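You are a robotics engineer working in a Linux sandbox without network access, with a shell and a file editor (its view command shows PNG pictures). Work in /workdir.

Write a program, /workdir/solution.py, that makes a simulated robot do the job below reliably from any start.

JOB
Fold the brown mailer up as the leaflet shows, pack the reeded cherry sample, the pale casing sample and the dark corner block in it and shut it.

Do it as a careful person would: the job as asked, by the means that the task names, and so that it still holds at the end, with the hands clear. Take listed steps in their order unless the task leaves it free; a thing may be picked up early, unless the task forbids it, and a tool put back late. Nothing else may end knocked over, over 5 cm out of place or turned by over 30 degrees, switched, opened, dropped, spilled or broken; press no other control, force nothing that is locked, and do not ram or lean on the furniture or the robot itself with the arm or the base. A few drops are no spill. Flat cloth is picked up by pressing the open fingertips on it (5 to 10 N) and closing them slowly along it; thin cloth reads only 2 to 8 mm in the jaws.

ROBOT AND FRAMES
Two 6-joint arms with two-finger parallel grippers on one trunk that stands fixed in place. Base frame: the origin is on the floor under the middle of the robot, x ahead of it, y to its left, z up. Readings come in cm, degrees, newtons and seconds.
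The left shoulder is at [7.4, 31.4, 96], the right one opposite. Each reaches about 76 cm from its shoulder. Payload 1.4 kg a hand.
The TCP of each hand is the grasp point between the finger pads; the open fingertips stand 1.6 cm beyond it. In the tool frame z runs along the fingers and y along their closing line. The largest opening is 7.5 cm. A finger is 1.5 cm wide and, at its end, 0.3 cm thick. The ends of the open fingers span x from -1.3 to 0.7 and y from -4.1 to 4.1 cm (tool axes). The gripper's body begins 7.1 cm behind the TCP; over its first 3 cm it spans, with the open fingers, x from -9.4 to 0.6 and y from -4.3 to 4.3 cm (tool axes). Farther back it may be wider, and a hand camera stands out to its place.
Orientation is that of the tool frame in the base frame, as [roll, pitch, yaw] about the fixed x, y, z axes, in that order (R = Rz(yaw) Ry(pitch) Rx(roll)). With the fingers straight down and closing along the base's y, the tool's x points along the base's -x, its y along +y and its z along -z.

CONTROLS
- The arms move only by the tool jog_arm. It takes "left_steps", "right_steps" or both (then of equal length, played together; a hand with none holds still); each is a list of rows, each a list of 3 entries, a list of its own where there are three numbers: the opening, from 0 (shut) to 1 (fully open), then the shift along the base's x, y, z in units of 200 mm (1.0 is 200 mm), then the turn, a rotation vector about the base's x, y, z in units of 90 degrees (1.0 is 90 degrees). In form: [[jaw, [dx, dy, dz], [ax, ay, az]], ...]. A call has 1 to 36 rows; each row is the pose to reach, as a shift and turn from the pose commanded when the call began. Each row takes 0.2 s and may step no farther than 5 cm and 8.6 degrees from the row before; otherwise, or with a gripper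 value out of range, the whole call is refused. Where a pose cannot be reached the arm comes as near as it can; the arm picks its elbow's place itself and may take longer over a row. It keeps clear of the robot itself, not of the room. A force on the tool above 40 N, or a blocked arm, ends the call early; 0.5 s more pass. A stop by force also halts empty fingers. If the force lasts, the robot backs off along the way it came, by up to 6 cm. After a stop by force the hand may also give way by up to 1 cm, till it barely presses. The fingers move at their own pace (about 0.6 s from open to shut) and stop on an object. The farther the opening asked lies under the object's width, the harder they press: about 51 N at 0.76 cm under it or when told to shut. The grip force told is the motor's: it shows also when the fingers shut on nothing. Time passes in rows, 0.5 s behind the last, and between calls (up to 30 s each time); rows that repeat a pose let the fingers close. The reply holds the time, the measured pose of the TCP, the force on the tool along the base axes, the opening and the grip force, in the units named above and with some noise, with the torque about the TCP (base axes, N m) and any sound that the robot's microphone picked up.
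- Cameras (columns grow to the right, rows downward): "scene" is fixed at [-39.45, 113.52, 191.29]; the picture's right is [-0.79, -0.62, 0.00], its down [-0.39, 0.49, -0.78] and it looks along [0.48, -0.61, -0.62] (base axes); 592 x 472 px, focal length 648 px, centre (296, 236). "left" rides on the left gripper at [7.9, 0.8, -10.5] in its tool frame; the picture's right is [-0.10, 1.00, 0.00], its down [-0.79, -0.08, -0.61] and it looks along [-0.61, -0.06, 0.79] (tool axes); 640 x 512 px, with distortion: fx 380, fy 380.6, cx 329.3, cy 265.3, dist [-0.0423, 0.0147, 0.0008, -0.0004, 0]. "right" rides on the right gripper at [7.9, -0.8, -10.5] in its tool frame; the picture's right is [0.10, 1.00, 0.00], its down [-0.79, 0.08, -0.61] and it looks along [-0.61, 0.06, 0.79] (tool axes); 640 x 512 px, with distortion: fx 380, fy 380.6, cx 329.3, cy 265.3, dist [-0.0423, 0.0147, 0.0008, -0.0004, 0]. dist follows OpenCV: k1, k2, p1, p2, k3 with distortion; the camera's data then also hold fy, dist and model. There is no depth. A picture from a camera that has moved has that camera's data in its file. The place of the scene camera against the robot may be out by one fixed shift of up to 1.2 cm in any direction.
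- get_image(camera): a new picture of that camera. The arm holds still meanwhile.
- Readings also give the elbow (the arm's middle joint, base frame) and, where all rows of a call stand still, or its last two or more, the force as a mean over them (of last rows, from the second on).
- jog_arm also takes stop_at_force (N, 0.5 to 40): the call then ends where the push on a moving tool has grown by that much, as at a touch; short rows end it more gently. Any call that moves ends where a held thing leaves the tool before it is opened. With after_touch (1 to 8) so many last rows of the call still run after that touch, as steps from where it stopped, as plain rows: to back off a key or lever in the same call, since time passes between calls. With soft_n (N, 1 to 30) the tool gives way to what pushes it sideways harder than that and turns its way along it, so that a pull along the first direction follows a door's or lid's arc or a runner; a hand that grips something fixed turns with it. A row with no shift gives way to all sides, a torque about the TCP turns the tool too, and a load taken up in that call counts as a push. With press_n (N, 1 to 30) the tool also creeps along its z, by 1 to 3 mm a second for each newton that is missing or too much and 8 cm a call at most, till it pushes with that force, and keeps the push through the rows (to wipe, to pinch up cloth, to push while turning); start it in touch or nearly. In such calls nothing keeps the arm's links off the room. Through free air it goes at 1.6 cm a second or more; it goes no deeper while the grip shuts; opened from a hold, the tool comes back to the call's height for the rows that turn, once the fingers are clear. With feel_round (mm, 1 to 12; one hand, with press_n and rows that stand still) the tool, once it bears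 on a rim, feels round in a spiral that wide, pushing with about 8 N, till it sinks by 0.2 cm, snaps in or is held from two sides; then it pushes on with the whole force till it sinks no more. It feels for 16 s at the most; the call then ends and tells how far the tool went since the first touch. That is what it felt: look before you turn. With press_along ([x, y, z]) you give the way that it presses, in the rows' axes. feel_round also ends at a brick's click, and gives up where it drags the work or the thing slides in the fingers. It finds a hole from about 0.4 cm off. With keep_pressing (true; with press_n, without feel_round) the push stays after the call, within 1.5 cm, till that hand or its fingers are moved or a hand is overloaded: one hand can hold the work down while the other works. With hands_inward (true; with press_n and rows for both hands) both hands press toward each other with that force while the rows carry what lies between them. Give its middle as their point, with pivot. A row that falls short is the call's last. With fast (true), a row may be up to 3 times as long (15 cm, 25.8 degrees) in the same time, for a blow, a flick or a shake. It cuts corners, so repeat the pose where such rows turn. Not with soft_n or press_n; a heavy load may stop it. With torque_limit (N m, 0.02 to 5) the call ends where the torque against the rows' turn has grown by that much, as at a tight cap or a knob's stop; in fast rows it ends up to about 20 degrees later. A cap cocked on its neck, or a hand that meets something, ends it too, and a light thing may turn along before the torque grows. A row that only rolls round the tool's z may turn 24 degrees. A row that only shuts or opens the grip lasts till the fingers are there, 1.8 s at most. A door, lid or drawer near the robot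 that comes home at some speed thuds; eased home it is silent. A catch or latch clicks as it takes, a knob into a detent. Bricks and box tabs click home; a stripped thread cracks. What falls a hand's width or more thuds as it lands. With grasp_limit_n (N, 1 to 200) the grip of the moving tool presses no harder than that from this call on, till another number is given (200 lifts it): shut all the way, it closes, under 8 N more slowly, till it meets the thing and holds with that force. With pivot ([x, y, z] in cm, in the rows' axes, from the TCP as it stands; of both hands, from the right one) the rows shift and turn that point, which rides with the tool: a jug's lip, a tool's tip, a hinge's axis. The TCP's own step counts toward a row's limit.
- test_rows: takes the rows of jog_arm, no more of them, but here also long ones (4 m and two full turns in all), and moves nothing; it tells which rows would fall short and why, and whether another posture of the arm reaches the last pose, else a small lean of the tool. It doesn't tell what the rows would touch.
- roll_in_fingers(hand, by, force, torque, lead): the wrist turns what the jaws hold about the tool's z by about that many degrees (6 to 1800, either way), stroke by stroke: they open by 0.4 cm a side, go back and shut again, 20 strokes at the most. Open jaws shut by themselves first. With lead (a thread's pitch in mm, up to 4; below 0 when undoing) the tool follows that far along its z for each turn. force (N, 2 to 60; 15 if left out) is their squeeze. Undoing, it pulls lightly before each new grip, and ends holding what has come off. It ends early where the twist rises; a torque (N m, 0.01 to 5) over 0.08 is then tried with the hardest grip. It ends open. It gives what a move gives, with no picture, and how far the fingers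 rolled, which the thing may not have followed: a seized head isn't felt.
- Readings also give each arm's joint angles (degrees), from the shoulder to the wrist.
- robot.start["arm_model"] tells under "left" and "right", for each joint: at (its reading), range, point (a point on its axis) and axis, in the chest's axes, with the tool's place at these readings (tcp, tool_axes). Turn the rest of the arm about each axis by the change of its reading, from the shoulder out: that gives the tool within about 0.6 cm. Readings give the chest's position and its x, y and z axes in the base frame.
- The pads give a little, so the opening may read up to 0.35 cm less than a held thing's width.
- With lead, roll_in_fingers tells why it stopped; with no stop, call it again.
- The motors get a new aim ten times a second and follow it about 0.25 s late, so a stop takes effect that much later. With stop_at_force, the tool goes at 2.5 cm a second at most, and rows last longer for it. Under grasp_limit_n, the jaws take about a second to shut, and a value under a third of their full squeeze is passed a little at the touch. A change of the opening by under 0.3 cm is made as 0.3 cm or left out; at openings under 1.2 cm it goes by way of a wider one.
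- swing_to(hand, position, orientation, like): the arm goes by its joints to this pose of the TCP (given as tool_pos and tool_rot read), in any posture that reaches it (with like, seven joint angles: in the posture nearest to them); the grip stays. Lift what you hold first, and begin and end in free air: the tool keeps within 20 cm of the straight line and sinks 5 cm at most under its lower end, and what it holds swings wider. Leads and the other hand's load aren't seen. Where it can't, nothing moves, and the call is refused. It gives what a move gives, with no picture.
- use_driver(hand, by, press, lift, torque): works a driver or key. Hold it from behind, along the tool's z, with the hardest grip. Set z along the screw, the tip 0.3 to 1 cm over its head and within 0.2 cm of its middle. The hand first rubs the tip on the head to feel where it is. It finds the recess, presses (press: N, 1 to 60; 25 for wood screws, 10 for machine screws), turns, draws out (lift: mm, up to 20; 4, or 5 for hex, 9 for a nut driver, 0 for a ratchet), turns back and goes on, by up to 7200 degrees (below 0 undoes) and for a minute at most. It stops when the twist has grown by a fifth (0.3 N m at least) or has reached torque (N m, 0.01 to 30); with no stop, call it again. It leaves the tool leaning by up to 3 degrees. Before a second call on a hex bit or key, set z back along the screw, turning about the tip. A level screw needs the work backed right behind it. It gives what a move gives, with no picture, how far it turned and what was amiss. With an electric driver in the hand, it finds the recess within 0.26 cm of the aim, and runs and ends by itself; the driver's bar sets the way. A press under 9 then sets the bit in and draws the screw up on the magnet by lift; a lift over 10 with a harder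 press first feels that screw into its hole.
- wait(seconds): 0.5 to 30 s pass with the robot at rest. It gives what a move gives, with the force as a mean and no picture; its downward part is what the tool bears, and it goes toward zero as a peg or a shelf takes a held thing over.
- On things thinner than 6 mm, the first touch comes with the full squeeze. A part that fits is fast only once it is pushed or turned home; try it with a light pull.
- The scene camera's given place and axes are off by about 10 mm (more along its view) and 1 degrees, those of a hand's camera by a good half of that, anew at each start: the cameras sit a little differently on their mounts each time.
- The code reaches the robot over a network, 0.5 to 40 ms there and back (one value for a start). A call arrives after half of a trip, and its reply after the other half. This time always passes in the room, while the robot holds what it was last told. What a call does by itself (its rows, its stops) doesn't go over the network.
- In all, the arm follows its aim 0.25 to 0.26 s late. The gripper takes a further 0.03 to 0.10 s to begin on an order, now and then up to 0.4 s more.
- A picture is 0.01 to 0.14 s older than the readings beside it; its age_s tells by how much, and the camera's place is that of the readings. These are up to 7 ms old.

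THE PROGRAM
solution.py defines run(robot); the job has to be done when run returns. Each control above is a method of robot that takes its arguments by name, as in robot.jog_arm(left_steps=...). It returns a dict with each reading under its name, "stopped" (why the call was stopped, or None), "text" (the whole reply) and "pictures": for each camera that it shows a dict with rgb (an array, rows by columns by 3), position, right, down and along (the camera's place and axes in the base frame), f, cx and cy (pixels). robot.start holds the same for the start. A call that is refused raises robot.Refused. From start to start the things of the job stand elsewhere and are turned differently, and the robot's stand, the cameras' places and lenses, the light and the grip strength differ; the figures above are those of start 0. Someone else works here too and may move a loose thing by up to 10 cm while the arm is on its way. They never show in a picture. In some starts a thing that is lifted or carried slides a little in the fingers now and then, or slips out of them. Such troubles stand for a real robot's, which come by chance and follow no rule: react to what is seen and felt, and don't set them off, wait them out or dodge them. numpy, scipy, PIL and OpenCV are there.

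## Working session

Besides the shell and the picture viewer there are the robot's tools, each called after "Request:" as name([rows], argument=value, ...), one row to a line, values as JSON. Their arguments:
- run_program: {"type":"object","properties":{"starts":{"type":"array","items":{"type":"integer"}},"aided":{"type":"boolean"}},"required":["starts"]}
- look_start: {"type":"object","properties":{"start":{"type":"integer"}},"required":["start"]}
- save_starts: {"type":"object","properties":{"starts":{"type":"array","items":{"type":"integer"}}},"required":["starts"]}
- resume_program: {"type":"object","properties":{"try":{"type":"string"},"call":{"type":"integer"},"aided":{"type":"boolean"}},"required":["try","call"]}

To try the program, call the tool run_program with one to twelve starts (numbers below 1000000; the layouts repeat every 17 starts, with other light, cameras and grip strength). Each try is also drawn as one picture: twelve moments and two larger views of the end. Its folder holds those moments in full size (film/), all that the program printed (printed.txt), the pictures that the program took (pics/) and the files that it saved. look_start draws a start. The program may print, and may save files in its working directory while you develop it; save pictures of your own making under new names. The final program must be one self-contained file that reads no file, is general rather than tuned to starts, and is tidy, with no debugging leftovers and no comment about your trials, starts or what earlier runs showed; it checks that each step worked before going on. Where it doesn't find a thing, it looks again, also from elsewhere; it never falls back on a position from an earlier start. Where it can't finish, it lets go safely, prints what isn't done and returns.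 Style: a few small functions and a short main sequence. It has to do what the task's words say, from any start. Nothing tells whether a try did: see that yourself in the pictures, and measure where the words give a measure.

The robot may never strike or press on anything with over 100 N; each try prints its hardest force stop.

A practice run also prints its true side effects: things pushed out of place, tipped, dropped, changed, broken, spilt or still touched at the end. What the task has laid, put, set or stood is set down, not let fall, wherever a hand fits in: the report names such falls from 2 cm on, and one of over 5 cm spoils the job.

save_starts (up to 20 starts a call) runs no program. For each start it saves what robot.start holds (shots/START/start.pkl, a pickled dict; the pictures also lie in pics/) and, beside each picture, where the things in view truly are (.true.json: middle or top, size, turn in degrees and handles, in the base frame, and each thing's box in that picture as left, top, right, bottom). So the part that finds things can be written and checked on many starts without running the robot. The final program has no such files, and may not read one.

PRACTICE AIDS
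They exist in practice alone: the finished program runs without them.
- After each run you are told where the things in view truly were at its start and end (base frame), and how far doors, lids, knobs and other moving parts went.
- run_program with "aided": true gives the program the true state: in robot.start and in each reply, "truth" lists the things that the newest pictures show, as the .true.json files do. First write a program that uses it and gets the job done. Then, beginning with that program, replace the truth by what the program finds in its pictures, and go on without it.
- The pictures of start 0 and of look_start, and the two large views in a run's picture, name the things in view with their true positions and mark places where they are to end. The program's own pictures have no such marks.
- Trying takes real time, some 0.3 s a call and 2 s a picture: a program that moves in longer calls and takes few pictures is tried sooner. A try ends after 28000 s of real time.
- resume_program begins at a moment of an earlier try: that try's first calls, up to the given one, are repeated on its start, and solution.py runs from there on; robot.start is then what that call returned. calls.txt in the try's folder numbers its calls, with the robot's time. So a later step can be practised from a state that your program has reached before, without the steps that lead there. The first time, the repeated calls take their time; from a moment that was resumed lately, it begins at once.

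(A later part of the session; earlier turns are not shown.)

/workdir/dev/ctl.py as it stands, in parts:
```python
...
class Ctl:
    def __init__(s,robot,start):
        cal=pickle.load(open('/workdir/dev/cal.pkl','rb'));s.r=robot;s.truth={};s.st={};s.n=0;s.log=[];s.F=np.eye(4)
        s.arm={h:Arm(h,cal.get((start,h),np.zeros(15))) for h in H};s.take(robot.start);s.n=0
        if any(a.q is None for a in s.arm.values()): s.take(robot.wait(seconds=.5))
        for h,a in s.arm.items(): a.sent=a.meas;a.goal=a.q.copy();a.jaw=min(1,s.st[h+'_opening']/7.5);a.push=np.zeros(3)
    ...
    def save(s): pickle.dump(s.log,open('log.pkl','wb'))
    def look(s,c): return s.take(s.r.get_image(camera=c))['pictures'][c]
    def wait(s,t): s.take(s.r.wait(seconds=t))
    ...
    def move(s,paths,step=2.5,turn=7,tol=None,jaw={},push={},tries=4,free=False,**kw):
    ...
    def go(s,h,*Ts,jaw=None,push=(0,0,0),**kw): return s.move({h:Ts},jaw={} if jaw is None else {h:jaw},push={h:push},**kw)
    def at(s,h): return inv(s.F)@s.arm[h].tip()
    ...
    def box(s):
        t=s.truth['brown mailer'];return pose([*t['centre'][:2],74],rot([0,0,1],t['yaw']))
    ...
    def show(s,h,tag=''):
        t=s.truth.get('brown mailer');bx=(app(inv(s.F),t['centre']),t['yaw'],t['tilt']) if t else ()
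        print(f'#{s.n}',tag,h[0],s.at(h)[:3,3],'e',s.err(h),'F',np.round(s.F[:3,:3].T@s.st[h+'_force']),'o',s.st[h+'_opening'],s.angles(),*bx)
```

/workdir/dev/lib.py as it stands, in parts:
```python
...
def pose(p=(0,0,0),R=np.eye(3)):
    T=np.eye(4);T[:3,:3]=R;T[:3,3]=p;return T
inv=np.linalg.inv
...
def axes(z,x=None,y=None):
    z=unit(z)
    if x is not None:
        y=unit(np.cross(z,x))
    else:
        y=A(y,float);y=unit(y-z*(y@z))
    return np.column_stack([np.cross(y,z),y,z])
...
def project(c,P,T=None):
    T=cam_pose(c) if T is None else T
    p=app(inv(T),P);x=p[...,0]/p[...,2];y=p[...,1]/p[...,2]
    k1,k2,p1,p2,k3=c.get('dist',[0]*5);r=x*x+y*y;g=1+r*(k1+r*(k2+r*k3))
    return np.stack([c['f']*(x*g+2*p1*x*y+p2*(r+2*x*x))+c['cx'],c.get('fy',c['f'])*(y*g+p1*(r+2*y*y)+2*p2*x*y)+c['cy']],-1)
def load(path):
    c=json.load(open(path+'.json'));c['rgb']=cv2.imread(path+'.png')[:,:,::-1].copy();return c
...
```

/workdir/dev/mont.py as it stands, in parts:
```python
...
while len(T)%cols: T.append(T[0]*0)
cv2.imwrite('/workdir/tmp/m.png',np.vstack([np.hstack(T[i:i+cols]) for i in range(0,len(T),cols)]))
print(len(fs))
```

Request:
run_program(starts=[16], aided=true)

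```text
start 16: the program ran to its end; ended at 37 s after 39 calls; force stops 0; side effects: sample box is still touched; picture: runs/010_start16/film.png
truly, at the start (base frame, cm): brown mailer middle [41.6, -4.5, 74.1], turned -86.0 degrees; reeded cherry sample middle [33.2, 26.8, 74.9], turned 104.0 degrees; brown mailer inside top [42.0, -4.5, 74.3], turned -86.0 degrees; pale casing sample middle [57.8, 17.8, 74.9], turned -105.0 degrees; dark corner block middle [48.6, -40.5, 74.9], turned -137.0 degrees; brown mailer right front ear middle [33.8, -17.1, 74.1], turned to -0.0 degrees (shut 90.0, open 0.0); brown mailer right outer wall middle [42.5, -17.5, 74.1], turned to -0.0 degrees (shut 90.0, open 0.0); brown mailer right wall top middle [42.8, -20.9, 74.1], turned to 0.0 degrees (shut 90.0, open 0.0); brown mailer right inner wall middle [43.1, -24.4, 74.1], turned to 0.0 degrees (shut 90.0, open 0.0); brown mailer front wall middle [32.8, -5.2, 74.1], turned to 0.0 degrees (shut 90.0, open 0.0); brown mailer right back ear middle [51.1, -15.8, 74.1], turned to 0.0 degrees (shut 90.0, open 0.0); brown mailer left front ear middle [32.0, 6.8, 74.1], turned to -0.0 degrees (shut 90.0, open 0.0); brown mailer left inner wall middle [40.1, 15.4, 74.1], turned to 0.0 degrees (shut 90.0, open 0.0); brown mailer left wall top middle [40.3, 11.9, 74.1], turned to 0.0 degrees (shut 90.0, open 0.0); brown mailer left outer wall middle [40.6, 8.5, 74.1], turned to -0.0 degrees (shut 90.0, open 0.0); brown mailer back wall middle [50.4, -3.8, 74.1], turned to -0.0 degrees (shut 90.0, open 0.0)
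truly, at the end (base frame, cm): brown mailer middle [41.6, -4.5, 74.1], turned -86.0 degrees; reeded cherry sample middle [33.2, 26.8, 74.9], turned 104.0 degrees; brown mailer inside top [42.0, -4.5, 74.3], turned -86.0 degrees; pale casing sample middle [57.8, 17.8, 74.9], turned -105.0 degrees; dark corner block middle [48.6, -40.5, 74.9], turned -137.0 degrees; brown mailer back wall middle [50.4, -3.8, 74.1], turned to 0.0 degrees (shut 90.0, open 0.0); brown mailer front wall middle [32.8, -5.2, 74.2], turned to -0.0 degrees (shut 90.0, open 0.0); brown mailer right front ear middle [33.8, -17.1, 74.2], turned to 0.0 degrees (shut 90.0, open 0.0); brown mailer right back ear middle [51.1, -15.8, 74.2], turned to 0.0 degrees (shut 90.0, open 0.0); brown mailer right outer wall middle [42.5, -17.5, 74.1], turned to 0.0 degrees (shut 90.0, open 0.0); brown mailer lid middle [59.0, -3.2, 74.2], turned to -0.0 degrees (shut 90.0, open 0.0); brown mailer left back ear middle [49.3, 8.1, 74.2], turned to 0.0 degrees (shut 90.0, open 0.0); brown mailer left outer wall middle [40.6, 8.5, 74.2], turned to 0.0 degrees (shut 90.0, open 0.0); brown mailer left front ear middle [32.0, 6.8, 74.2], turned to -0.0 degrees (shut 90.0, open 0.0); brown mailer right wall top middle [42.8, -20.9, 74.2], turned to -0.0 degrees (shut 90.0, open 0.0); brown mailer right lid wing middle [59.8, -14.2, 74.1], turned to 0.0 degrees (shut 90.0, open 0.0)
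truly, parts that move: brown mailer right front ear turns from 90 (shut) to 0 (open) degrees: -0 at the start, -0 to -0 on the way, 0 at the end; brown mailer right outer wall turns from 90 (shut) to 0 (open) degrees: -0 at the start, -0 to -0 on the way, 0 at the end; brown mailer right wall top turns from 90 (shut) to 0 (open) degrees: 0 at the start, 0 to 0 on the way, -0 at the end; brown mailer right inner wall turns from 90 (shut) to 0 (open) degrees: 0 at the start, 0 to 0 on the way, 0 at the end; brown mailer front wall turns from 90 (shut) to 0 (open) degrees: 0 at the start, 0 to 0 on the way, -0 at the end; brown mailer right back ear turns from 90 (shut) to 0 (open) degrees: 0 at the start, 0 to 0 on the way, 0 at the end; brown mailer left front ear turns from 90 (shut) to 0 (open) degrees: -0 at the start, -0 to -0 on the way, -0 at the end; brown mailer left inner wall turns from 90 (shut) to 0 (open) degrees: 0 at the start, 0 to 0 on the way, 0 at the end
0.15])] [array([ 0.19, -0.44,  0.26,  0.28,  0.18,  0.14])]
   [array([-0.  ,  0.1 , -0.12])] [array([ 0.23, -0.42,  0.4 , -0.2 ,  0.22,  0.29])]
   [array([-0.13,  0.09, -0.05])] [array([-0.19, -0.32,  0.17,  0.26, -0.3 ,  0.28])]
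   [array([ 0.12, -0.01, -0.06])] [array([-0.02, -0.07, -0.21,  0.18, -0.2 ,  0.24])]
#20  r [  2.69 -10.26   0.85] e [0.19 0.34 0.14] F [-1. -6.  0.] o 3.06  [0.  0.  0.1] -86.0 0
#21 4 r [ 1.5  -8.04  2.43] e [-1.    2.5   1.29] F [ 0. -0. -1.] o 2.99  [0.  0.  0.1] -86.0 0
#22 8 r [ 1.3  -7.66  2.95] e [-1.2   2.84  1.37] F [-0.  0. -2.] o 2.99  [0.  0.  0.1] -86.0 0
#23 15 r [ 1.36 -7.36  3.8 ] e [-1.14  2.98  1.46] F [ 0. -1. -2.] o 2.99  [0.  0.  0.1] -86.0 0
STOP 24 [('right hand out of reach, approached as far as the arm can', 'row 4 (row 4: the arm would meet the other arm; short by 0.4 cm and 0.0 degrees)')]
#24 25 r [ 1.34 -7.17  4.45] e [0. 0. 0.] F [-1. -1. -2.] o 2.99  [0.  0.  0.1] -86.0 0
   [array([-0.2 ,  0.44,  0.68])] [array([ 0.2 ,  0.93,  0.55, -0.65, -0.29,  0.07])]
   [array([0.08, 0.11, 0.16])] [array([ 0.09,  0.26, -0.  , -0.19, -0.25,  0.18])]
   [array([ 0.02, -0.01,  0.08])] [array([-0.1 ,  0.17, -0.08, -0.08, -0.17,  0.18])]
   [array([ 0.02,  0.08, -0.01])] [array([ 0.17, -0.02,  0.03,  0.05,  0.15,  0.31])]
STOP 33 [('right hand out of reach, approached as far as the arm can', 'row 2 (row 2: the arm would meet the other arm; short by 1.6 cm and 3.0 degrees)')]
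#33  r [ 0.78 -6.09  2.17] e [0. 0. 0.] F [0. 0. 0.] o 2.99  [0.  0.  0.1] -86.0 0
STOP 34 [('right hand out of reach, approached as far as the arm can', 'row 1 (row 1: the arm would meet the other arm; short by 2.9 cm and 6.0 degrees)')]
#34 4 r [ 0.78 -6.08  2.17] e [0. 0. 0.] F [ 1. -1.  1.] o 2.99  [0.  0.  0.1] -86.0 0
STOP 35 [('right hand out of reach, approached as far as the arm can', 'row 1 (row 1: the arm would meet the other arm; short by 2.9 cm and 6.0 degrees)')]
#35 8 r [ 0.78 -6.08  2.17] e [0. 0. 0.] F [ 1. -2. -0.] o 2.99  [0.  0.  0.1] -86.0 0
STOP 36 [('right hand out of reach, approached as far as the arm can', 'row 1 (row 1: the arm would meet the other arm; short by 3.0 cm and 6.0 degrees)')]
#36 15 r [ 0.79 -6.07  2.17] e [0. 0. 0.] F [ 1. -1.  0.] o 2.99  [0.  0.  0.1] -86.0 0
STOP 37 [('right hand out of reach, approached as far as the arm can', 'row 1 (row 1: the arm would meet the other arm; short by 3.2 cm and 6.0 degrees)')]
#37 25 r [ 0.78 -6.07  2.17] e [0. 0. 0.] F [ 1. -1.  1.] o 2.99  [0.  0.  0.1] -86.0 0
```

```bash
cd /workdir
cat > tmp/edge.py <<'E'
import sys; sys.path.insert(0,'/workdir/dev')
from vis import *
# top views of all starts from the scene camera
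T=[]
for i in range(17):
    c=load(f'shots/{i}/pics/000_scene');s=3;y,x=np.meshgrid(np.arange(70,-80,-1/s),np.arange(100,0,-1/s))
    uv=project(c,np.stack([x,y,0*x+74],-1)).astype(np.float32);im=cv2.remap(c['rgb'],uv[...,0],uv[...,1],cv2.INTER_LINEAR)
    for k in range(10,100,10): cv2.line(im,(0,(100-k)*s),(999,(100-k)*s),(255,0,0) if k in(30,70) else (0,160,255),1)
    cv2.line(im,(70*s,0),(70*s,999),(255,0,0),1);cv2.putText(im,str(i),(4,20),0,.7,(255,255,0),2);T.append(im)
T+=[T[0]*0]*3
cv2.imwrite('tmp/m.png',np.vstack([np.hstack(T[i:i+4]) for i in range(0,20,4)])[:,:,::-1])
E
python3 tmp/edge.py
```

```text
(no output)
```

View /workdir/tmp/m.png

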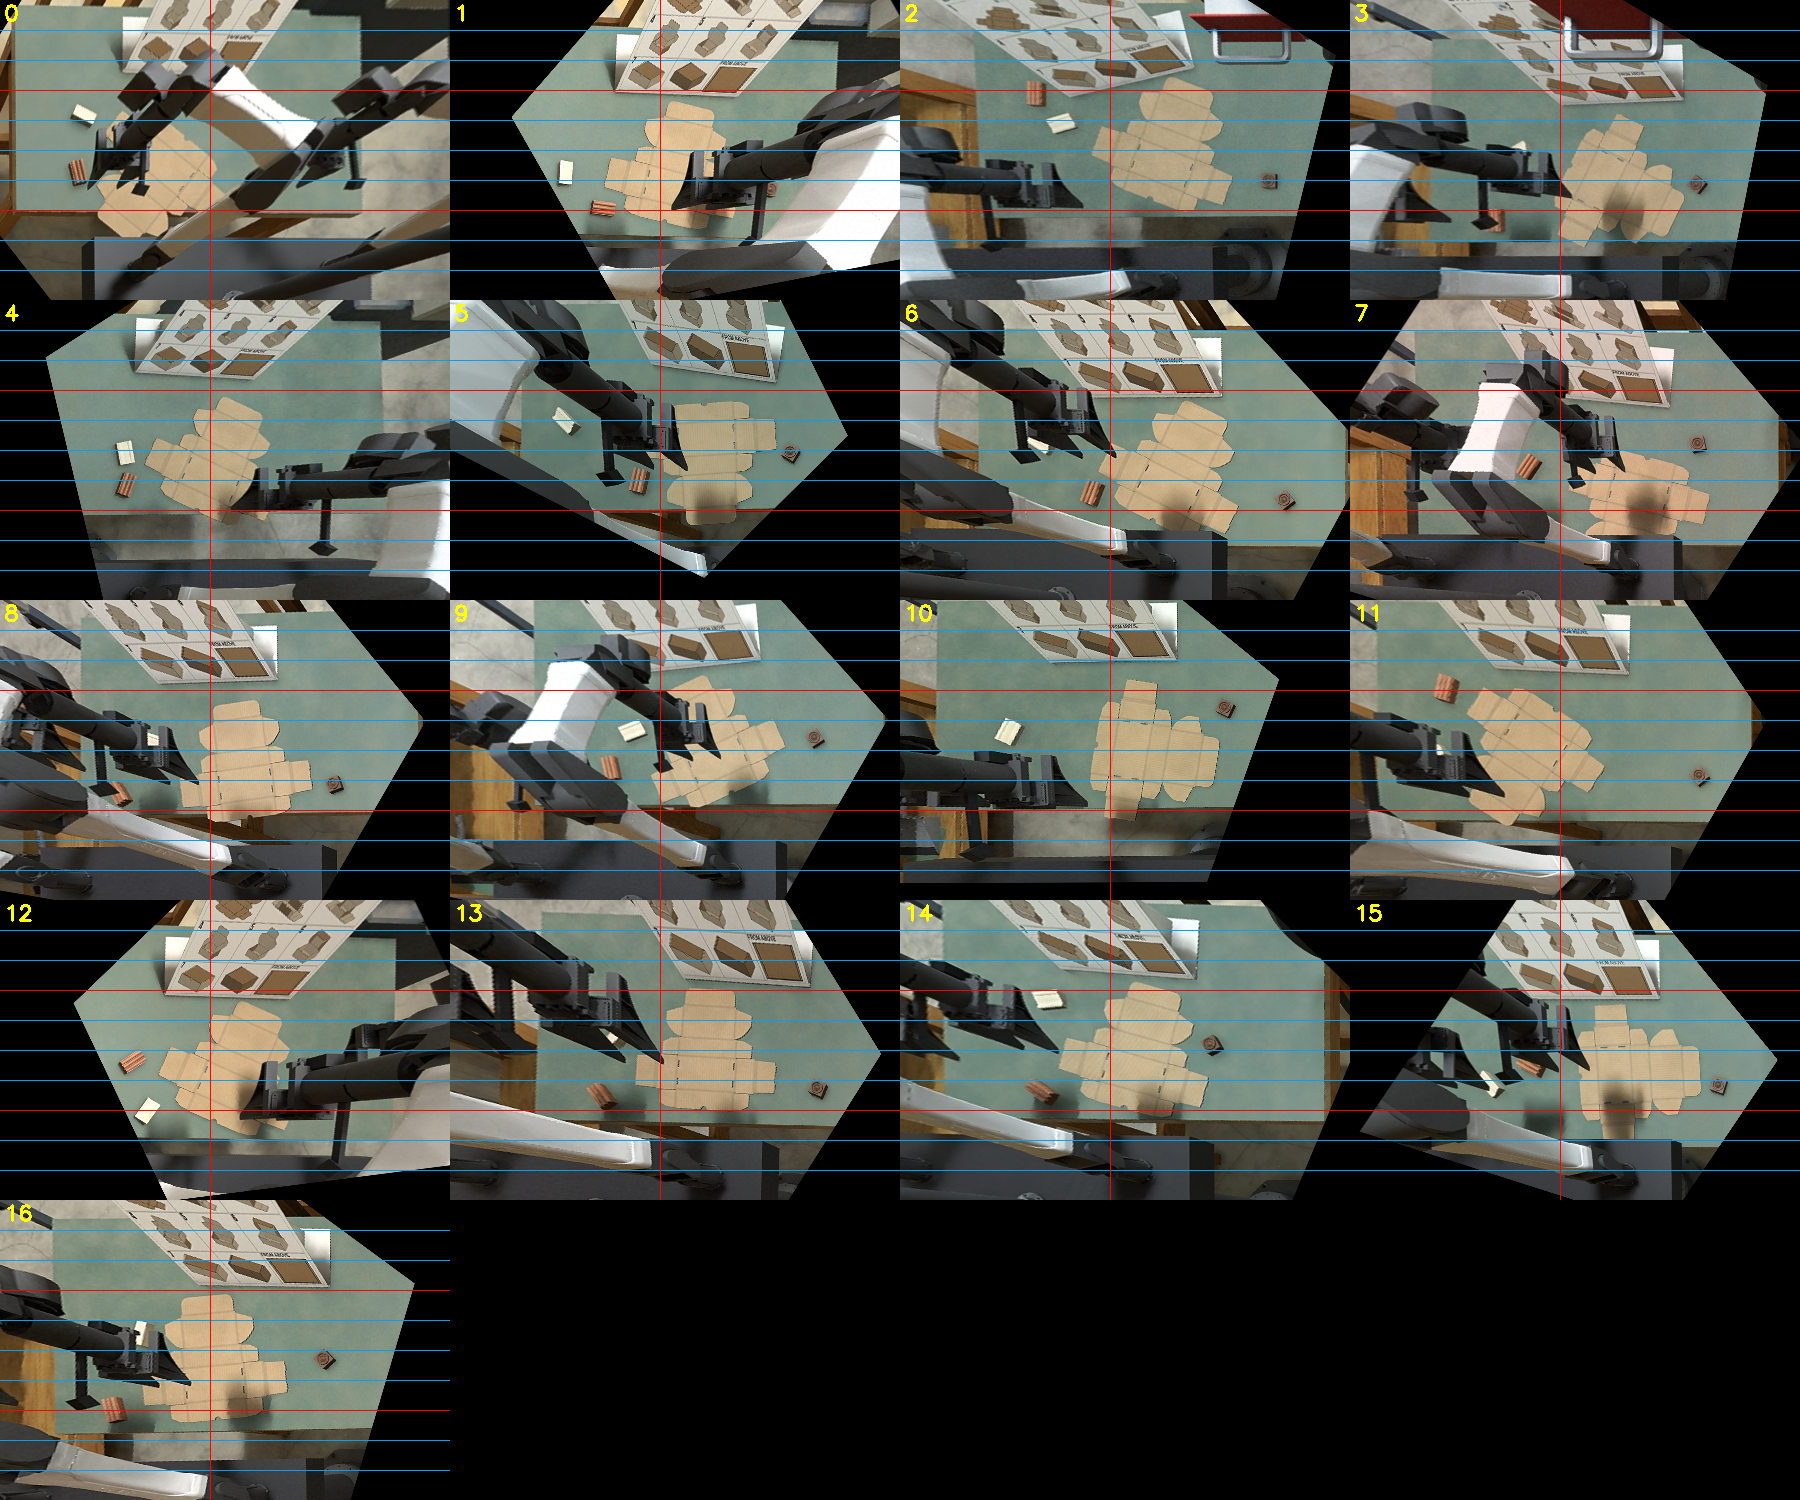

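```bash
cd /workdir
cat > solution.py <<'E'
import sys; sys.path.insert(0,'/workdir/dev')
from ctl import *
def run(robot):
    b=Ctl(robot,16);b.F=b.box()
    RL=axes([.5,.2,-1],x=[-1,-.3,0])
    b.move({'left':[pose([2,0,6],RL)],'right':[pose([23,0,8],axes([-.1,0,-1],x=[0,-1,0]))]},jaw={'left':0,'right':0})
    b.go('left',pose([2,0,.8],RL),tol=.1);b.go('left',pose([2,0,.3],RL),push=[0,0,-12]);b.show('left');b.look('right')
    for tilt,jaw,f in ((.12,.6,2),(.12,.6,3.5),(.12,.6,5),(.3,.6,3.5)):
        R=axes([-tilt,0,-1],x=[0,-1,0])
        b.F=b.box();off=pose([0,-np.sign(R[0,1])*jaw*3.75,0]);x0=23
        P=lambda x,z:pose([x,0,z],R)@off
        pt=lambda:(b.at('right')@inv(off))[:3,3]
        b.go('right',P(x0+.4,3),P(x0+.4,.6),jaw=jaw,free=True,tol=.1)
        b.go('right',P(x0+.4,.05),step=.3,push=[0,0,-1]);p1=pt()
        b.go('right',P(x0,.05),step=.15,push=[-f,0,-1]);p2=pt()
        b.go('right',P(x0-.4,3),step=.3,push=[-f,0,0]);print(tilt,f,p1,p2,pt());b.show('right')
        b.look('right')
        if b.truth['right outer wall']['now']>4: break
    b.go('right',P(x0+1,3));b.show('right','off')
    b.save()
E
```

```text
(no output)
```

Request:
run_program(starts=[16], aided=true)

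```text
start 16: the program ran to its end; ended at 26 s after 23 calls; force stops 0; side effects: sample box is still touched; picture: runs/011_start16/film.png
truly, at the start (base frame, cm): brown mailer middle [41.6, -4.5, 74.1], turned -86.0 degrees; reeded cherry sample middle [33.2, 26.8, 74.9], turned 104.0 degrees; brown mailer inside top [42.0, -4.5, 74.3], turned -86.0 degrees; pale casing sample middle [57.8, 17.8, 74.9], turned -105.0 degrees; dark corner block middle [48.6, -40.5, 74.9], turned -137.0 degrees; brown mailer right front ear middle [33.8, -17.1, 74.1], turned to -0.0 degrees (shut 90.0, open 0.0); brown mailer right outer wall middle [42.5, -17.5, 74.1], turned to -0.0 degrees (shut 90.0, open 0.0); brown mailer right wall top middle [42.8, -20.9, 74.1], turned to 0.0 degrees (shut 90.0, open 0.0); brown mailer right inner wall middle [43.1, -24.4, 74.1], turned to 0.0 degrees (shut 90.0, open 0.0); brown mailer front wall middle [32.8, -5.2, 74.1], turned to 0.0 degrees (shut 90.0, open 0.0); brown mailer right back ear middle [51.1, -15.8, 74.1], turned to 0.0 degrees (shut 90.0, open 0.0); brown mailer left front ear middle [32.0, 6.8, 74.1], turned to -0.0 degrees (shut 90.0, open 0.0); brown mailer left inner wall middle [40.1, 15.4, 74.1], turned to 0.0 degrees (shut 90.0, open 0.0); brown mailer left wall top middle [40.3, 11.9, 74.1], turned to 0.0 degrees (shut 90.0, open 0.0); brown mailer left outer wall middle [40.6, 8.5, 74.1], turned to -0.0 degrees (shut 90.0, open 0.0); brown mailer back wall middle [50.4, -3.8, 74.1], turned to -0.0 degrees (shut 90.0, open 0.0)
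truly, at the end (base frame, cm): brown mailer middle [41.6, -4.5, 74.1], turned -86.0 degrees; reeded cherry sample middle [33.2, 26.8, 74.9], turned 104.0 degrees; brown mailer inside top [42.0, -4.5, 74.3], turned -86.0 degrees; pale casing sample middle [57.8, 17.8, 74.9], turned -105.0 degrees; dark corner block middle [48.6, -40.5, 74.9], turned -137.0 degrees; brown mailer right inner wall middle [43.1, -24.3, 74.2], turned to 0.3 degrees (shut 90.0, open 0.0); brown mailer right wall top middle [42.8, -20.9, 74.2], turned to 0.3 degrees (shut 90.0, open 0.0); brown mailer front wall middle [32.8, -5.2, 74.1], turned to 0.0 degrees (shut 90.0, open 0.0); brown mailer back wall middle [50.3, -3.8, 74.1], turned to 0.0 degrees (shut 90.0, open 0.0); brown mailer right outer wall middle [42.5, -17.5, 74.2], turned to 0.1 degrees (shut 90.0, open 0.0); brown mailer left outer wall middle [40.6, 8.5, 74.1], turned to 0.0 degrees (shut 90.0, open 0.0); brown mailer right back ear middle [51.1, -15.8, 74.1], turned to 0.0 degrees (shut 90.0, open 0.0); brown mailer right front ear middle [33.8, -17.1, 74.2], turned to 0.0 degrees (shut 90.0, open 0.0); brown mailer left front ear middle [32.0, 6.8, 74.2], turned to 0.0 degrees (shut 90.0, open 0.0); brown mailer left back ear middle [49.3, 8.1, 74.2], turned to 0.0 degrees (shut 90.0, open 0.0); brown mailer left wall top middle [40.3, 11.9, 74.2], turned to -0.0 degrees (shut 90.0, open 0.0)
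truly, parts that move: brown mailer right front ear turns from 90 (shut) to 0 (open) degrees: -0 at the start, -0 to -0 on the way, 0 at the end; brown mailer right outer wall turns from 90 (shut) to 0 (open) degrees: -0 at the start, -0 to 8.3 on the way, 0.1 at the end; brown mailer right wall top turns from 90 (shut) to 0 (open) degrees: 0 at the start, 0 to 5.9 on the way, 0.3 at the end; brown mailer right inner wall turns from 90 (shut) to 0 (open) degrees: 0 at the start, 0 to 5.3 on the way, 0.3 at the end; brown mailer front wall turns from 90 (shut) to 0 (open) degrees: 0 at the start, 0 to 0 on the way, 0 at the end; brown mailer right back ear turns from 90 (shut) to 0 (open) degrees: 0 at the start, 0 to 0 on the way, 0 at the end; brown mailer left front ear turns from 90 (shut) to 0 (open) degrees: -0 at the start, -0 to -0 on the way, 0 at the end; brown mailer left inner wall turns from 90 (shut) to 0 (open) degrees: 0 at the start, 0 to 0 on the way, 0 at the end
#7  l [ 1.48 -0.64  0.05] e [-0.52 -0.64 -0.25] F [ 3.  2. 14.] o 0.0  [0.  0.  0.1] -86.0 0
0.12 2 [23.37 -0.28 -0.24] [22.65 -0.26 -0.05] [21.95 -0.13  2.89]
#12  r [19.72 -0.13  3.2 ] e [-0.64 -0.13 -0.06] F [ 0. -0. -1.] o 4.45 riw=1 rwt=1 [0.  0.  0.1] -86.0 0
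0.12 3.5 [23.32 -0.01 -0.16] [22.55 -0.03 -0.01] [22.21 -0.04  2.87]
#21  r [19.98 -0.04  3.16] e [-0.38 -0.04 -0.1 ] F [ 2. -1. -2.] o 4.49 riw=5 row=8 rwt=6 [0.  0.  0.1] -86.0 0
#23 off r [21.75  0.1   3.41] e [-0.02  0.1   0.14] F [-1.  4. -1.] o 4.45  [0.  0.  0.1] -86.0 0
```

```bash
cd /workdir
cat > solution.py <<'E'
import sys; sys.path.insert(0,'/workdir/dev')
from ctl import *
def run(robot):
    b=Ctl(robot,16);b.F=b.box()
    RL=axes([.7,.2,-1],x=[-1,-.3,0])
    b.move({'left':[pose([-5,0,6],RL)],'right':[pose([23,0,8],axes([-.1,0,-1],x=[0,-1,0]))]},jaw={'left':0,'right':0})
    b.go('left',pose([-5,0,.8],RL),tol=.1);b.go('left',pose([-5,0,.3],RL),push=[0,0,-12]);b.show('left');b.look('right')
    jaw=.6;f=3.5;x0=23
    Rt=lambda el:axes([-np.cos(np.radians(el)),0,-np.sin(np.radians(el))],x=[0,-1,0])
    sg=-np.sign(Rt(80)[0,1]);off=pose([0,sg*jaw*3.75,0])
    P=lambda x,z,el=83:pose([x,0,z],Rt(el))@off
    b.go('right',P(x0+.4,3),P(x0+.4,.6),jaw=jaw,free=True,tol=.1)
    b.go('right',P(x0+.4,.05),step=.3,push=[0,0,-1])
    b.go('right',P(x0,.05),step=.15,push=[-f,0,-1])
    b.go('right',P(x0-.4,3),step=.3,push=[-f,0,0]);b.show('right')
    b.go('right',P(x0-1.6,5.5,55),step=.5,turn=4,push=[-2,0,0]);b.show('right')
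    def G(a,r=10.7,el=None):
        c,s=np.cos(np.radians(a)),np.sin(np.radians(a));return pose([9.83+r*c,0,.15+r*s],Rt(a if el is None else el))
    b.go('right',G(30,el=45)@off,step=.5);b.show('right');b.look('right')
    b.go('right',G(35,el=40),jaw=0,step=.5);b.go('right',G(35),tol=.2);b.show('right','pinch')
    last=35
    for top in (45,60,90,110,130):
        b.go('right',*[G(a) for a in np.linspace(last,top,6)],jaw=0,step=1.5,tol=.2);b.show('right',f'at {top}')
        b.go('right',G(top),jaw=1);a=top
        while a>32:
            a=max(32,a-15);b.go('right',G(a),step=1.5);b.show('right','  back')
            if b.truth['right outer wall']['now']>a-8: break
        b.wait(10);b.show('right','  waited')
        last=max(32,b.truth['right outer wall']['now']);b.go('right',G(last));b.go('right',G(last),jaw=0)
    b.save()
E
```

```text
(no output)
```

Request:
run_program(starts=[16], aided=true)

```text
start 16: the program ran to its end; ended at 102 s after 53 calls; force stops 0; side effects: sample box is still touched; picture: runs/012_start16/film.png
truly, at the start (base frame, cm): brown mailer middle [41.6, -4.5, 74.1], turned -86.0 degrees; reeded cherry sample middle [33.2, 26.8, 74.9], turned 104.0 degrees; brown mailer inside top [42.0, -4.5, 74.3], turned -86.0 degrees; pale casing sample middle [57.8, 17.8, 74.9], turned -105.0 degrees; dark corner block middle [48.6, -40.5, 74.9], turned -137.0 degrees; brown mailer right front ear middle [33.8, -17.1, 74.1], turned to -0.0 degrees (shut 90.0, open 0.0); brown mailer right outer wall middle [42.5, -17.5, 74.1], turned to -0.0 degrees (shut 90.0, open 0.0); brown mailer right wall top middle [42.8, -20.9, 74.1], turned to 0.0 degrees (shut 90.0, open 0.0); brown mailer right inner wall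 middle [43.1, -24.4, 74.1], turned to 0.0 degrees (shut 90.0, open 0.0); brown mailer front wall middle [32.8, -5.2, 74.1], turned to 0.0 degrees (shut 90.0, open 0.0); brown mailer right back ear middle [51.1, -15.8, 74.1], turned to 0.0 degrees (shut 90.0, open 0.0); brown mailer left front ear middle [32.0, 6.8, 74.1], turned to -0.0 degrees (shut 90.0, open 0.0); brown mailer left inner wall middle [40.1, 15.4, 74.1], turned to 0.0 degrees (shut 90.0, open 0.0); brown mailer left wall top middle [40.3, 11.9, 74.1], turned to 0.0 degrees (shut 90.0, open 0.0); brown mailer left outer wall middle [40.6, 8.5, 74.1], turned to -0.0 degrees (shut 90.0, open 0.0); brown mailer back wall middle [50.4, -3.8, 74.1], turned to -0.0 degrees (shut 90.0, open 0.0)
truly, at the end (base frame, cm): brown mailer middle [41.6, -4.5, 74.1], turned -86.0 degrees; reeded cherry sample middle [33.2, 26.8, 74.9], turned 104.0 degrees; brown mailer inside top [42.0, -4.5, 74.3], turned -86.0 degrees; pale casing sample middle [57.8, 17.8, 74.9], turned -105.0 degrees; dark corner block middle [48.6, -40.5, 74.9], turned -137.0 degrees; brown mailer right inner wall middle [43.1, -24.4, 74.2], turned to -0.0 degrees (shut 90.0, open 0.0); brown mailer left outer wall middle [40.6, 8.5, 74.1], turned to 0.0 degrees (shut 90.0, open 0.0); brown mailer right wall top middle [42.8, -20.9, 74.2], turned to -0.0 degrees (shut 90.0, open 0.0); brown mailer right outer wall middle [42.5, -17.5, 74.2], turned to 0.4 degrees (shut 90.0, open 0.0); brown mailer left front ear middle [32.0, 6.8, 74.2], turned to 0.0 degrees (shut 90.0, open 0.0); brown mailer left wall top middle [40.3, 11.9, 74.2], turned to -0.0 degrees (shut 90.0, open 0.0); brown mailer front wall middle [32.8, -5.2, 74.2], turned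 to 0.0 degrees (shut 90.0, open 0.0); brown mailer left back ear middle [49.3, 8.1, 74.2], turned to 0.0 degrees (shut 90.0, open 0.0); brown mailer back wall middle [50.3, -3.8, 74.1], turned to 0.0 degrees (shut 90.0, open 0.0); brown mailer left inner wall middle [40.1, 15.4, 74.2], turned to -0.0 degrees (shut 90.0, open 0.0); brown mailer right back ear middle [51.1, -15.8, 74.2], turned to -0.0 degrees (shut 90.0, open 0.0)
truly, parts that move: brown mailer right front ear turns from 90 (shut) to 0 (open) degrees: -0 at the start, -0 to -0 on the way, 0 at the end; brown mailer right outer wall turns from 90 (shut) to 0 (open) degrees: -0 at the start, -0 to 0.4 on the way, 0.4 at the end; brown mailer right wall top turns from 90 (shut) to 0 (open) degrees: 0 at the start, 0 to 0 on the way, -0 at the end; brown mailer right inner wall turns from 90 (shut) to 0 (open) degrees: 0 at the start, 0 to 0 on the way, -0 at the end; brown mailer front wall turns from 90 (shut) to 0 (open) degrees: 0 at the start, 0 to 0 on the way, 0 at the end; brown mailer right back ear turns from 90 (shut) to 0 (open) degrees: 0 at the start, 0 to 0 on the way, -0 at the end; brown mailer left front ear turns from 90 (shut) to 0 (open) degrees: -0 at the start, -0 to -0 on the way, 0 at the end; brown mailer left inner wall turns from 90 (shut) to 0 (open) degrees: 0 at the start, 0 to 0 on the way, -0 at the end
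4.45  [0.  0.  0.1] -86.0 0
#15  r [18.71 -0.14  7.06] e [-0.84 -0.14  0.27] F [-1. -4. -0.] o 4.45  [0.  0.  0.1] -86.0 0
#16  r [17.51 -0.02  7.01] e [ 0.   -0.03 -0.08] F [-1. -4.  0.] o 4.45  [0.  0.  0.1] -86.0 0
#19 pinch r [18.65 -0.08  6.3 ] e [ 0.05 -0.08  0.01] F [-4. -6.  1.] o 0.0  [0.  0.  0.1] -86.0 0
#20 at 45 r [17.37  0.    7.68] e [-0.02  0.   -0.03] F [ 2.  6. -2.] o 0.0  [0.  0.  0.1] -86.0 0
#22   back r [18.98 -0.17  5.77] e [ 0.08 -0.17 -0.06] F [-3. -4.  2.] o 7.48  [0.  0.  0.1] -86.0 0
#23   waited r [19.03 -0.14  5.77] e [ 0.13 -0.13 -0.06] F [-3. -3.  1.] o 7.48  [0.  0.  0.1] -86.0 0
#26 at 60 r [15.11 -0.06  9.4 ] e [-0.07 -0.06 -0.01] F [ 1.  4. -0.] o 0.0  [0.  0.  0.1] -86.0 0
#28   back r [17.46 -0.01  7.73] e [ 0.07 -0.01  0.01] F [-3. -6.  0.] o 7.51  [0.  0.  0.1] -86.0 0
#29   back r [18.97 -0.03  5.73] e [ 0.07 -0.03 -0.09] F [-3. -6.  1.] o 7.51  [0.  0.  0.1] -86.0 0
#30   waited r [19.02 -0.01  5.73] e [ 0.11 -0.01 -0.1 ] F [-3. -3.  1.] o 7.51  [0.  0.  0.1] -86.0 0
#34 at 90 r [ 9.88  0.05 10.85] e [ 0.05  0.05 -0.  ] F [ 2. -7.  0.] o 0.0  [0.  0.  0.1] -86.0 0
#36   back r [12.57  0.19 10.54] e [-0.03  0.19  0.06] F [-0.  0. -0.] o 7.51  [0.  0.  0.1] -86.0 0
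#37   back r [15.22  0.13  9.36] e [ 0.04  0.13 -0.06] F [-0.  1.  1.] o 7.51  [0.  0.  0.1] -86.0 0
#38   back r [17.51  0.17  7.72] e [0.11 0.18 0.  ] F [-3. -5.  2.] o 7.51  [0.  0.  0.1] -86.0 0
#39   back r [19.05 -0.01  5.83] e [ 0.15 -0.01  0.01] F [-3. -5.  2.] o 7.51  [0.  0.  0.1] -86.0 0
#40   waited r [19.17  0.09  5.78] e [ 0.26  0.09 -0.04] F [-3. -3.  0.] o 7.51  [0.  0.  0.1] -86.0 0
#43 at 110 r [ 6.16  0.04 10.27] e [-0.01  0.04  0.07] F [ 6. -8. -1.] o 0.0  [0.  0.  0.1] -86.0 0
#45   back r [ 8.87  0.16 10.83] e [-0.03  0.16  0.03] F [-2.  2.  0.] o 7.48  [0.  0.  0.1] -86.0 0
#46   back r [11.55  0.18 10.84] e [-0.14  0.18  0.15] F [-2.  7.  1.] o 7.48  [0.  0.  0.1] -86.0 0
#47   back r [14.35  0.23 10.02] e [-0.    0.23  0.18] F [0. 0. 1.] o 7.48  [0.  0.  0.1] -86.0 0
#48   back r [16.68 -0.04  8.43] e [-0.03 -0.04  0.08] F [-1. -5.  0.] o 7.48  [0.  0.  0.1] -86.0 0
#49   back r [18.68  0.12  6.4 ] e [0.08 0.12 0.11] F [-2. -3.  0.] o 7.48  [0.  0.  0.1] -86.0 0
#50   back r [19.03  0.12  5.92] e [0.13 0.12 0.1 ] F [-2. -6.  1.] o 7.48  [0.  0.  0.1] -86.0 0
#51   waited r [19.08  0.17  5.92] e [0.17 0.17 0.1 ] F [-2. -3.  1.] o 7.48  [0.  0.  0.1] -86.0 0
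UNREACH right [ 40.43  70.36  30.61  84.38 117.51  43.52] 6.141835396764317
```

```bash
cd /workdir; cut -c1-170 runs/012*/printed.txt | head -24
```

```text
#5  l [-5.52 -0.86 -0.01] e [-0.52 -0.86 -0.31] F [-1. -1. 14.] o 0.0  [0.  0.  0.1] -86.0 0
#14  r [18.93 -0.1   3.27] e [-1.44 -0.1  -0.01] F [-1.  0. -2.] o 4.45  [0.  0.  0.1] -86.0 0
#15  r [18.71 -0.14  7.06] e [-0.84 -0.14  0.27] F [-1. -4. -0.] o 4.45  [0.  0.  0.1] -86.0 0
#16  r [17.51 -0.02  7.01] e [ 0.   -0.03 -0.08] F [-1. -4.  0.] o 4.45  [0.  0.  0.1] -86.0 0
#19 pinch r [18.65 -0.08  6.3 ] e [ 0.05 -0.08  0.01] F [-4. -6.  1.] o 0.0  [0.  0.  0.1] -86.0 0
#20 at 45 r [17.37  0.    7.68] e [-0.02  0.   -0.03] F [ 2.  6. -2.] o 0.0  [0.  0.  0.1] -86.0 0
#22   back r [18.98 -0.17  5.77] e [ 0.08 -0.17 -0.06] F [-3. -4.  2.] o 7.48  [0.  0.  0.1] -86.0 0
#23   waited r [19.03 -0.14  5.77] e [ 0.13 -0.13 -0.06] F [-3. -3.  1.] o 7.48  [0.  0.  0.1] -86.0 0
#26 at 60 r [15.11 -0.06  9.4 ] e [-0.07 -0.06 -0.01] F [ 1.  4. -0.] o 0.0  [0.  0.  0.1] -86.0 0
#28   back r [17.46 -0.01  7.73] e [ 0.07 -0.01  0.01] F [-3. -6.  0.] o 7.51  [0.  0.  0.1] -86.0 0
#29   back r [18.97 -0.03  5.73] e [ 0.07 -0.03 -0.09] F [-3. -6.  1.] o 7.51  [0.  0.  0.1] -86.0 0
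#30   waited r [19.02 -0.01  5.73] e [ 0.11 -0.01 -0.1 ] F [-3. -3.  1.] o 7.51  [0.  0.  0.1] -86.0 0
#34 at 90 r [ 9.88  0.05 10.85] e [ 0.05  0.05 -0.  ] F [ 2. -7.  0.] o 0.0  [0.  0.  0.1] -86.0 0
#36   back r [12.57  0.19 10.54] e [-0.03  0.19  0.06] F [-0.  0. -0.] o 7.51  [0.  0.  0.1] -86.0 0
#37   back r [15.22  0.13  9.36] e [ 0.04  0.13 -0.06] F [-0.  1.  1.] o 7.51  [0.  0.  0.1] -86.0 0
#38   back r [17.51  0.17  7.72] e [0.11 0.18 0.  ] F [-3. -5.  2.] o 7.51  [0.  0.  0.1] -86.0 0
#39   back r [19.05 -0.01  5.83] e [ 0.15 -0.01  0.01] F [-3. -5.  2.] o 7.51  [0.  0.  0.1] -86.0 0
#40   waited r [19.17  0.09  5.78] e [ 0.26  0.09 -0.04] F [-3. -3.  0.] o 7.51  [0.  0.  0.1] -86.0 0
#43 at 110 r [ 6.16  0.04 10.27] e [-0.01  0.04  0.07] F [ 6. -8. -1.] o 0.0  [0.  0.  0.1] -86.0 0
#45   back r [ 8.87  0.16 10.83] e [-0.03  0.16  0.03] F [-2.  2.  0.] o 7.48  [0.  0.  0.1] -86.0 0
#46   back r [11.55  0.18 10.84] e [-0.14  0.18  0.15] F [-2.  7.  1.] o 7.48  [0.  0.  0.1] -86.0 0
#47   back r [14.35  0.23 10.02] e [-0.    0.23  0.18] F [0. 0. 1.] o 7.48  [0.  0.  0.1] -86.0 0
#48   back r [16.68 -0.04  8.43] e [-0.03 -0.04  0.08] F [-1. -5.  0.] o 7.48  [0.  0.  0.1] -86.0 0
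#49   back r [18.68  0.12  6.4 ] e [0.08 0.12 0.11] F [-2. -3.  0.] o 7.48  [0.  0.  0.1] -86.0 0
```

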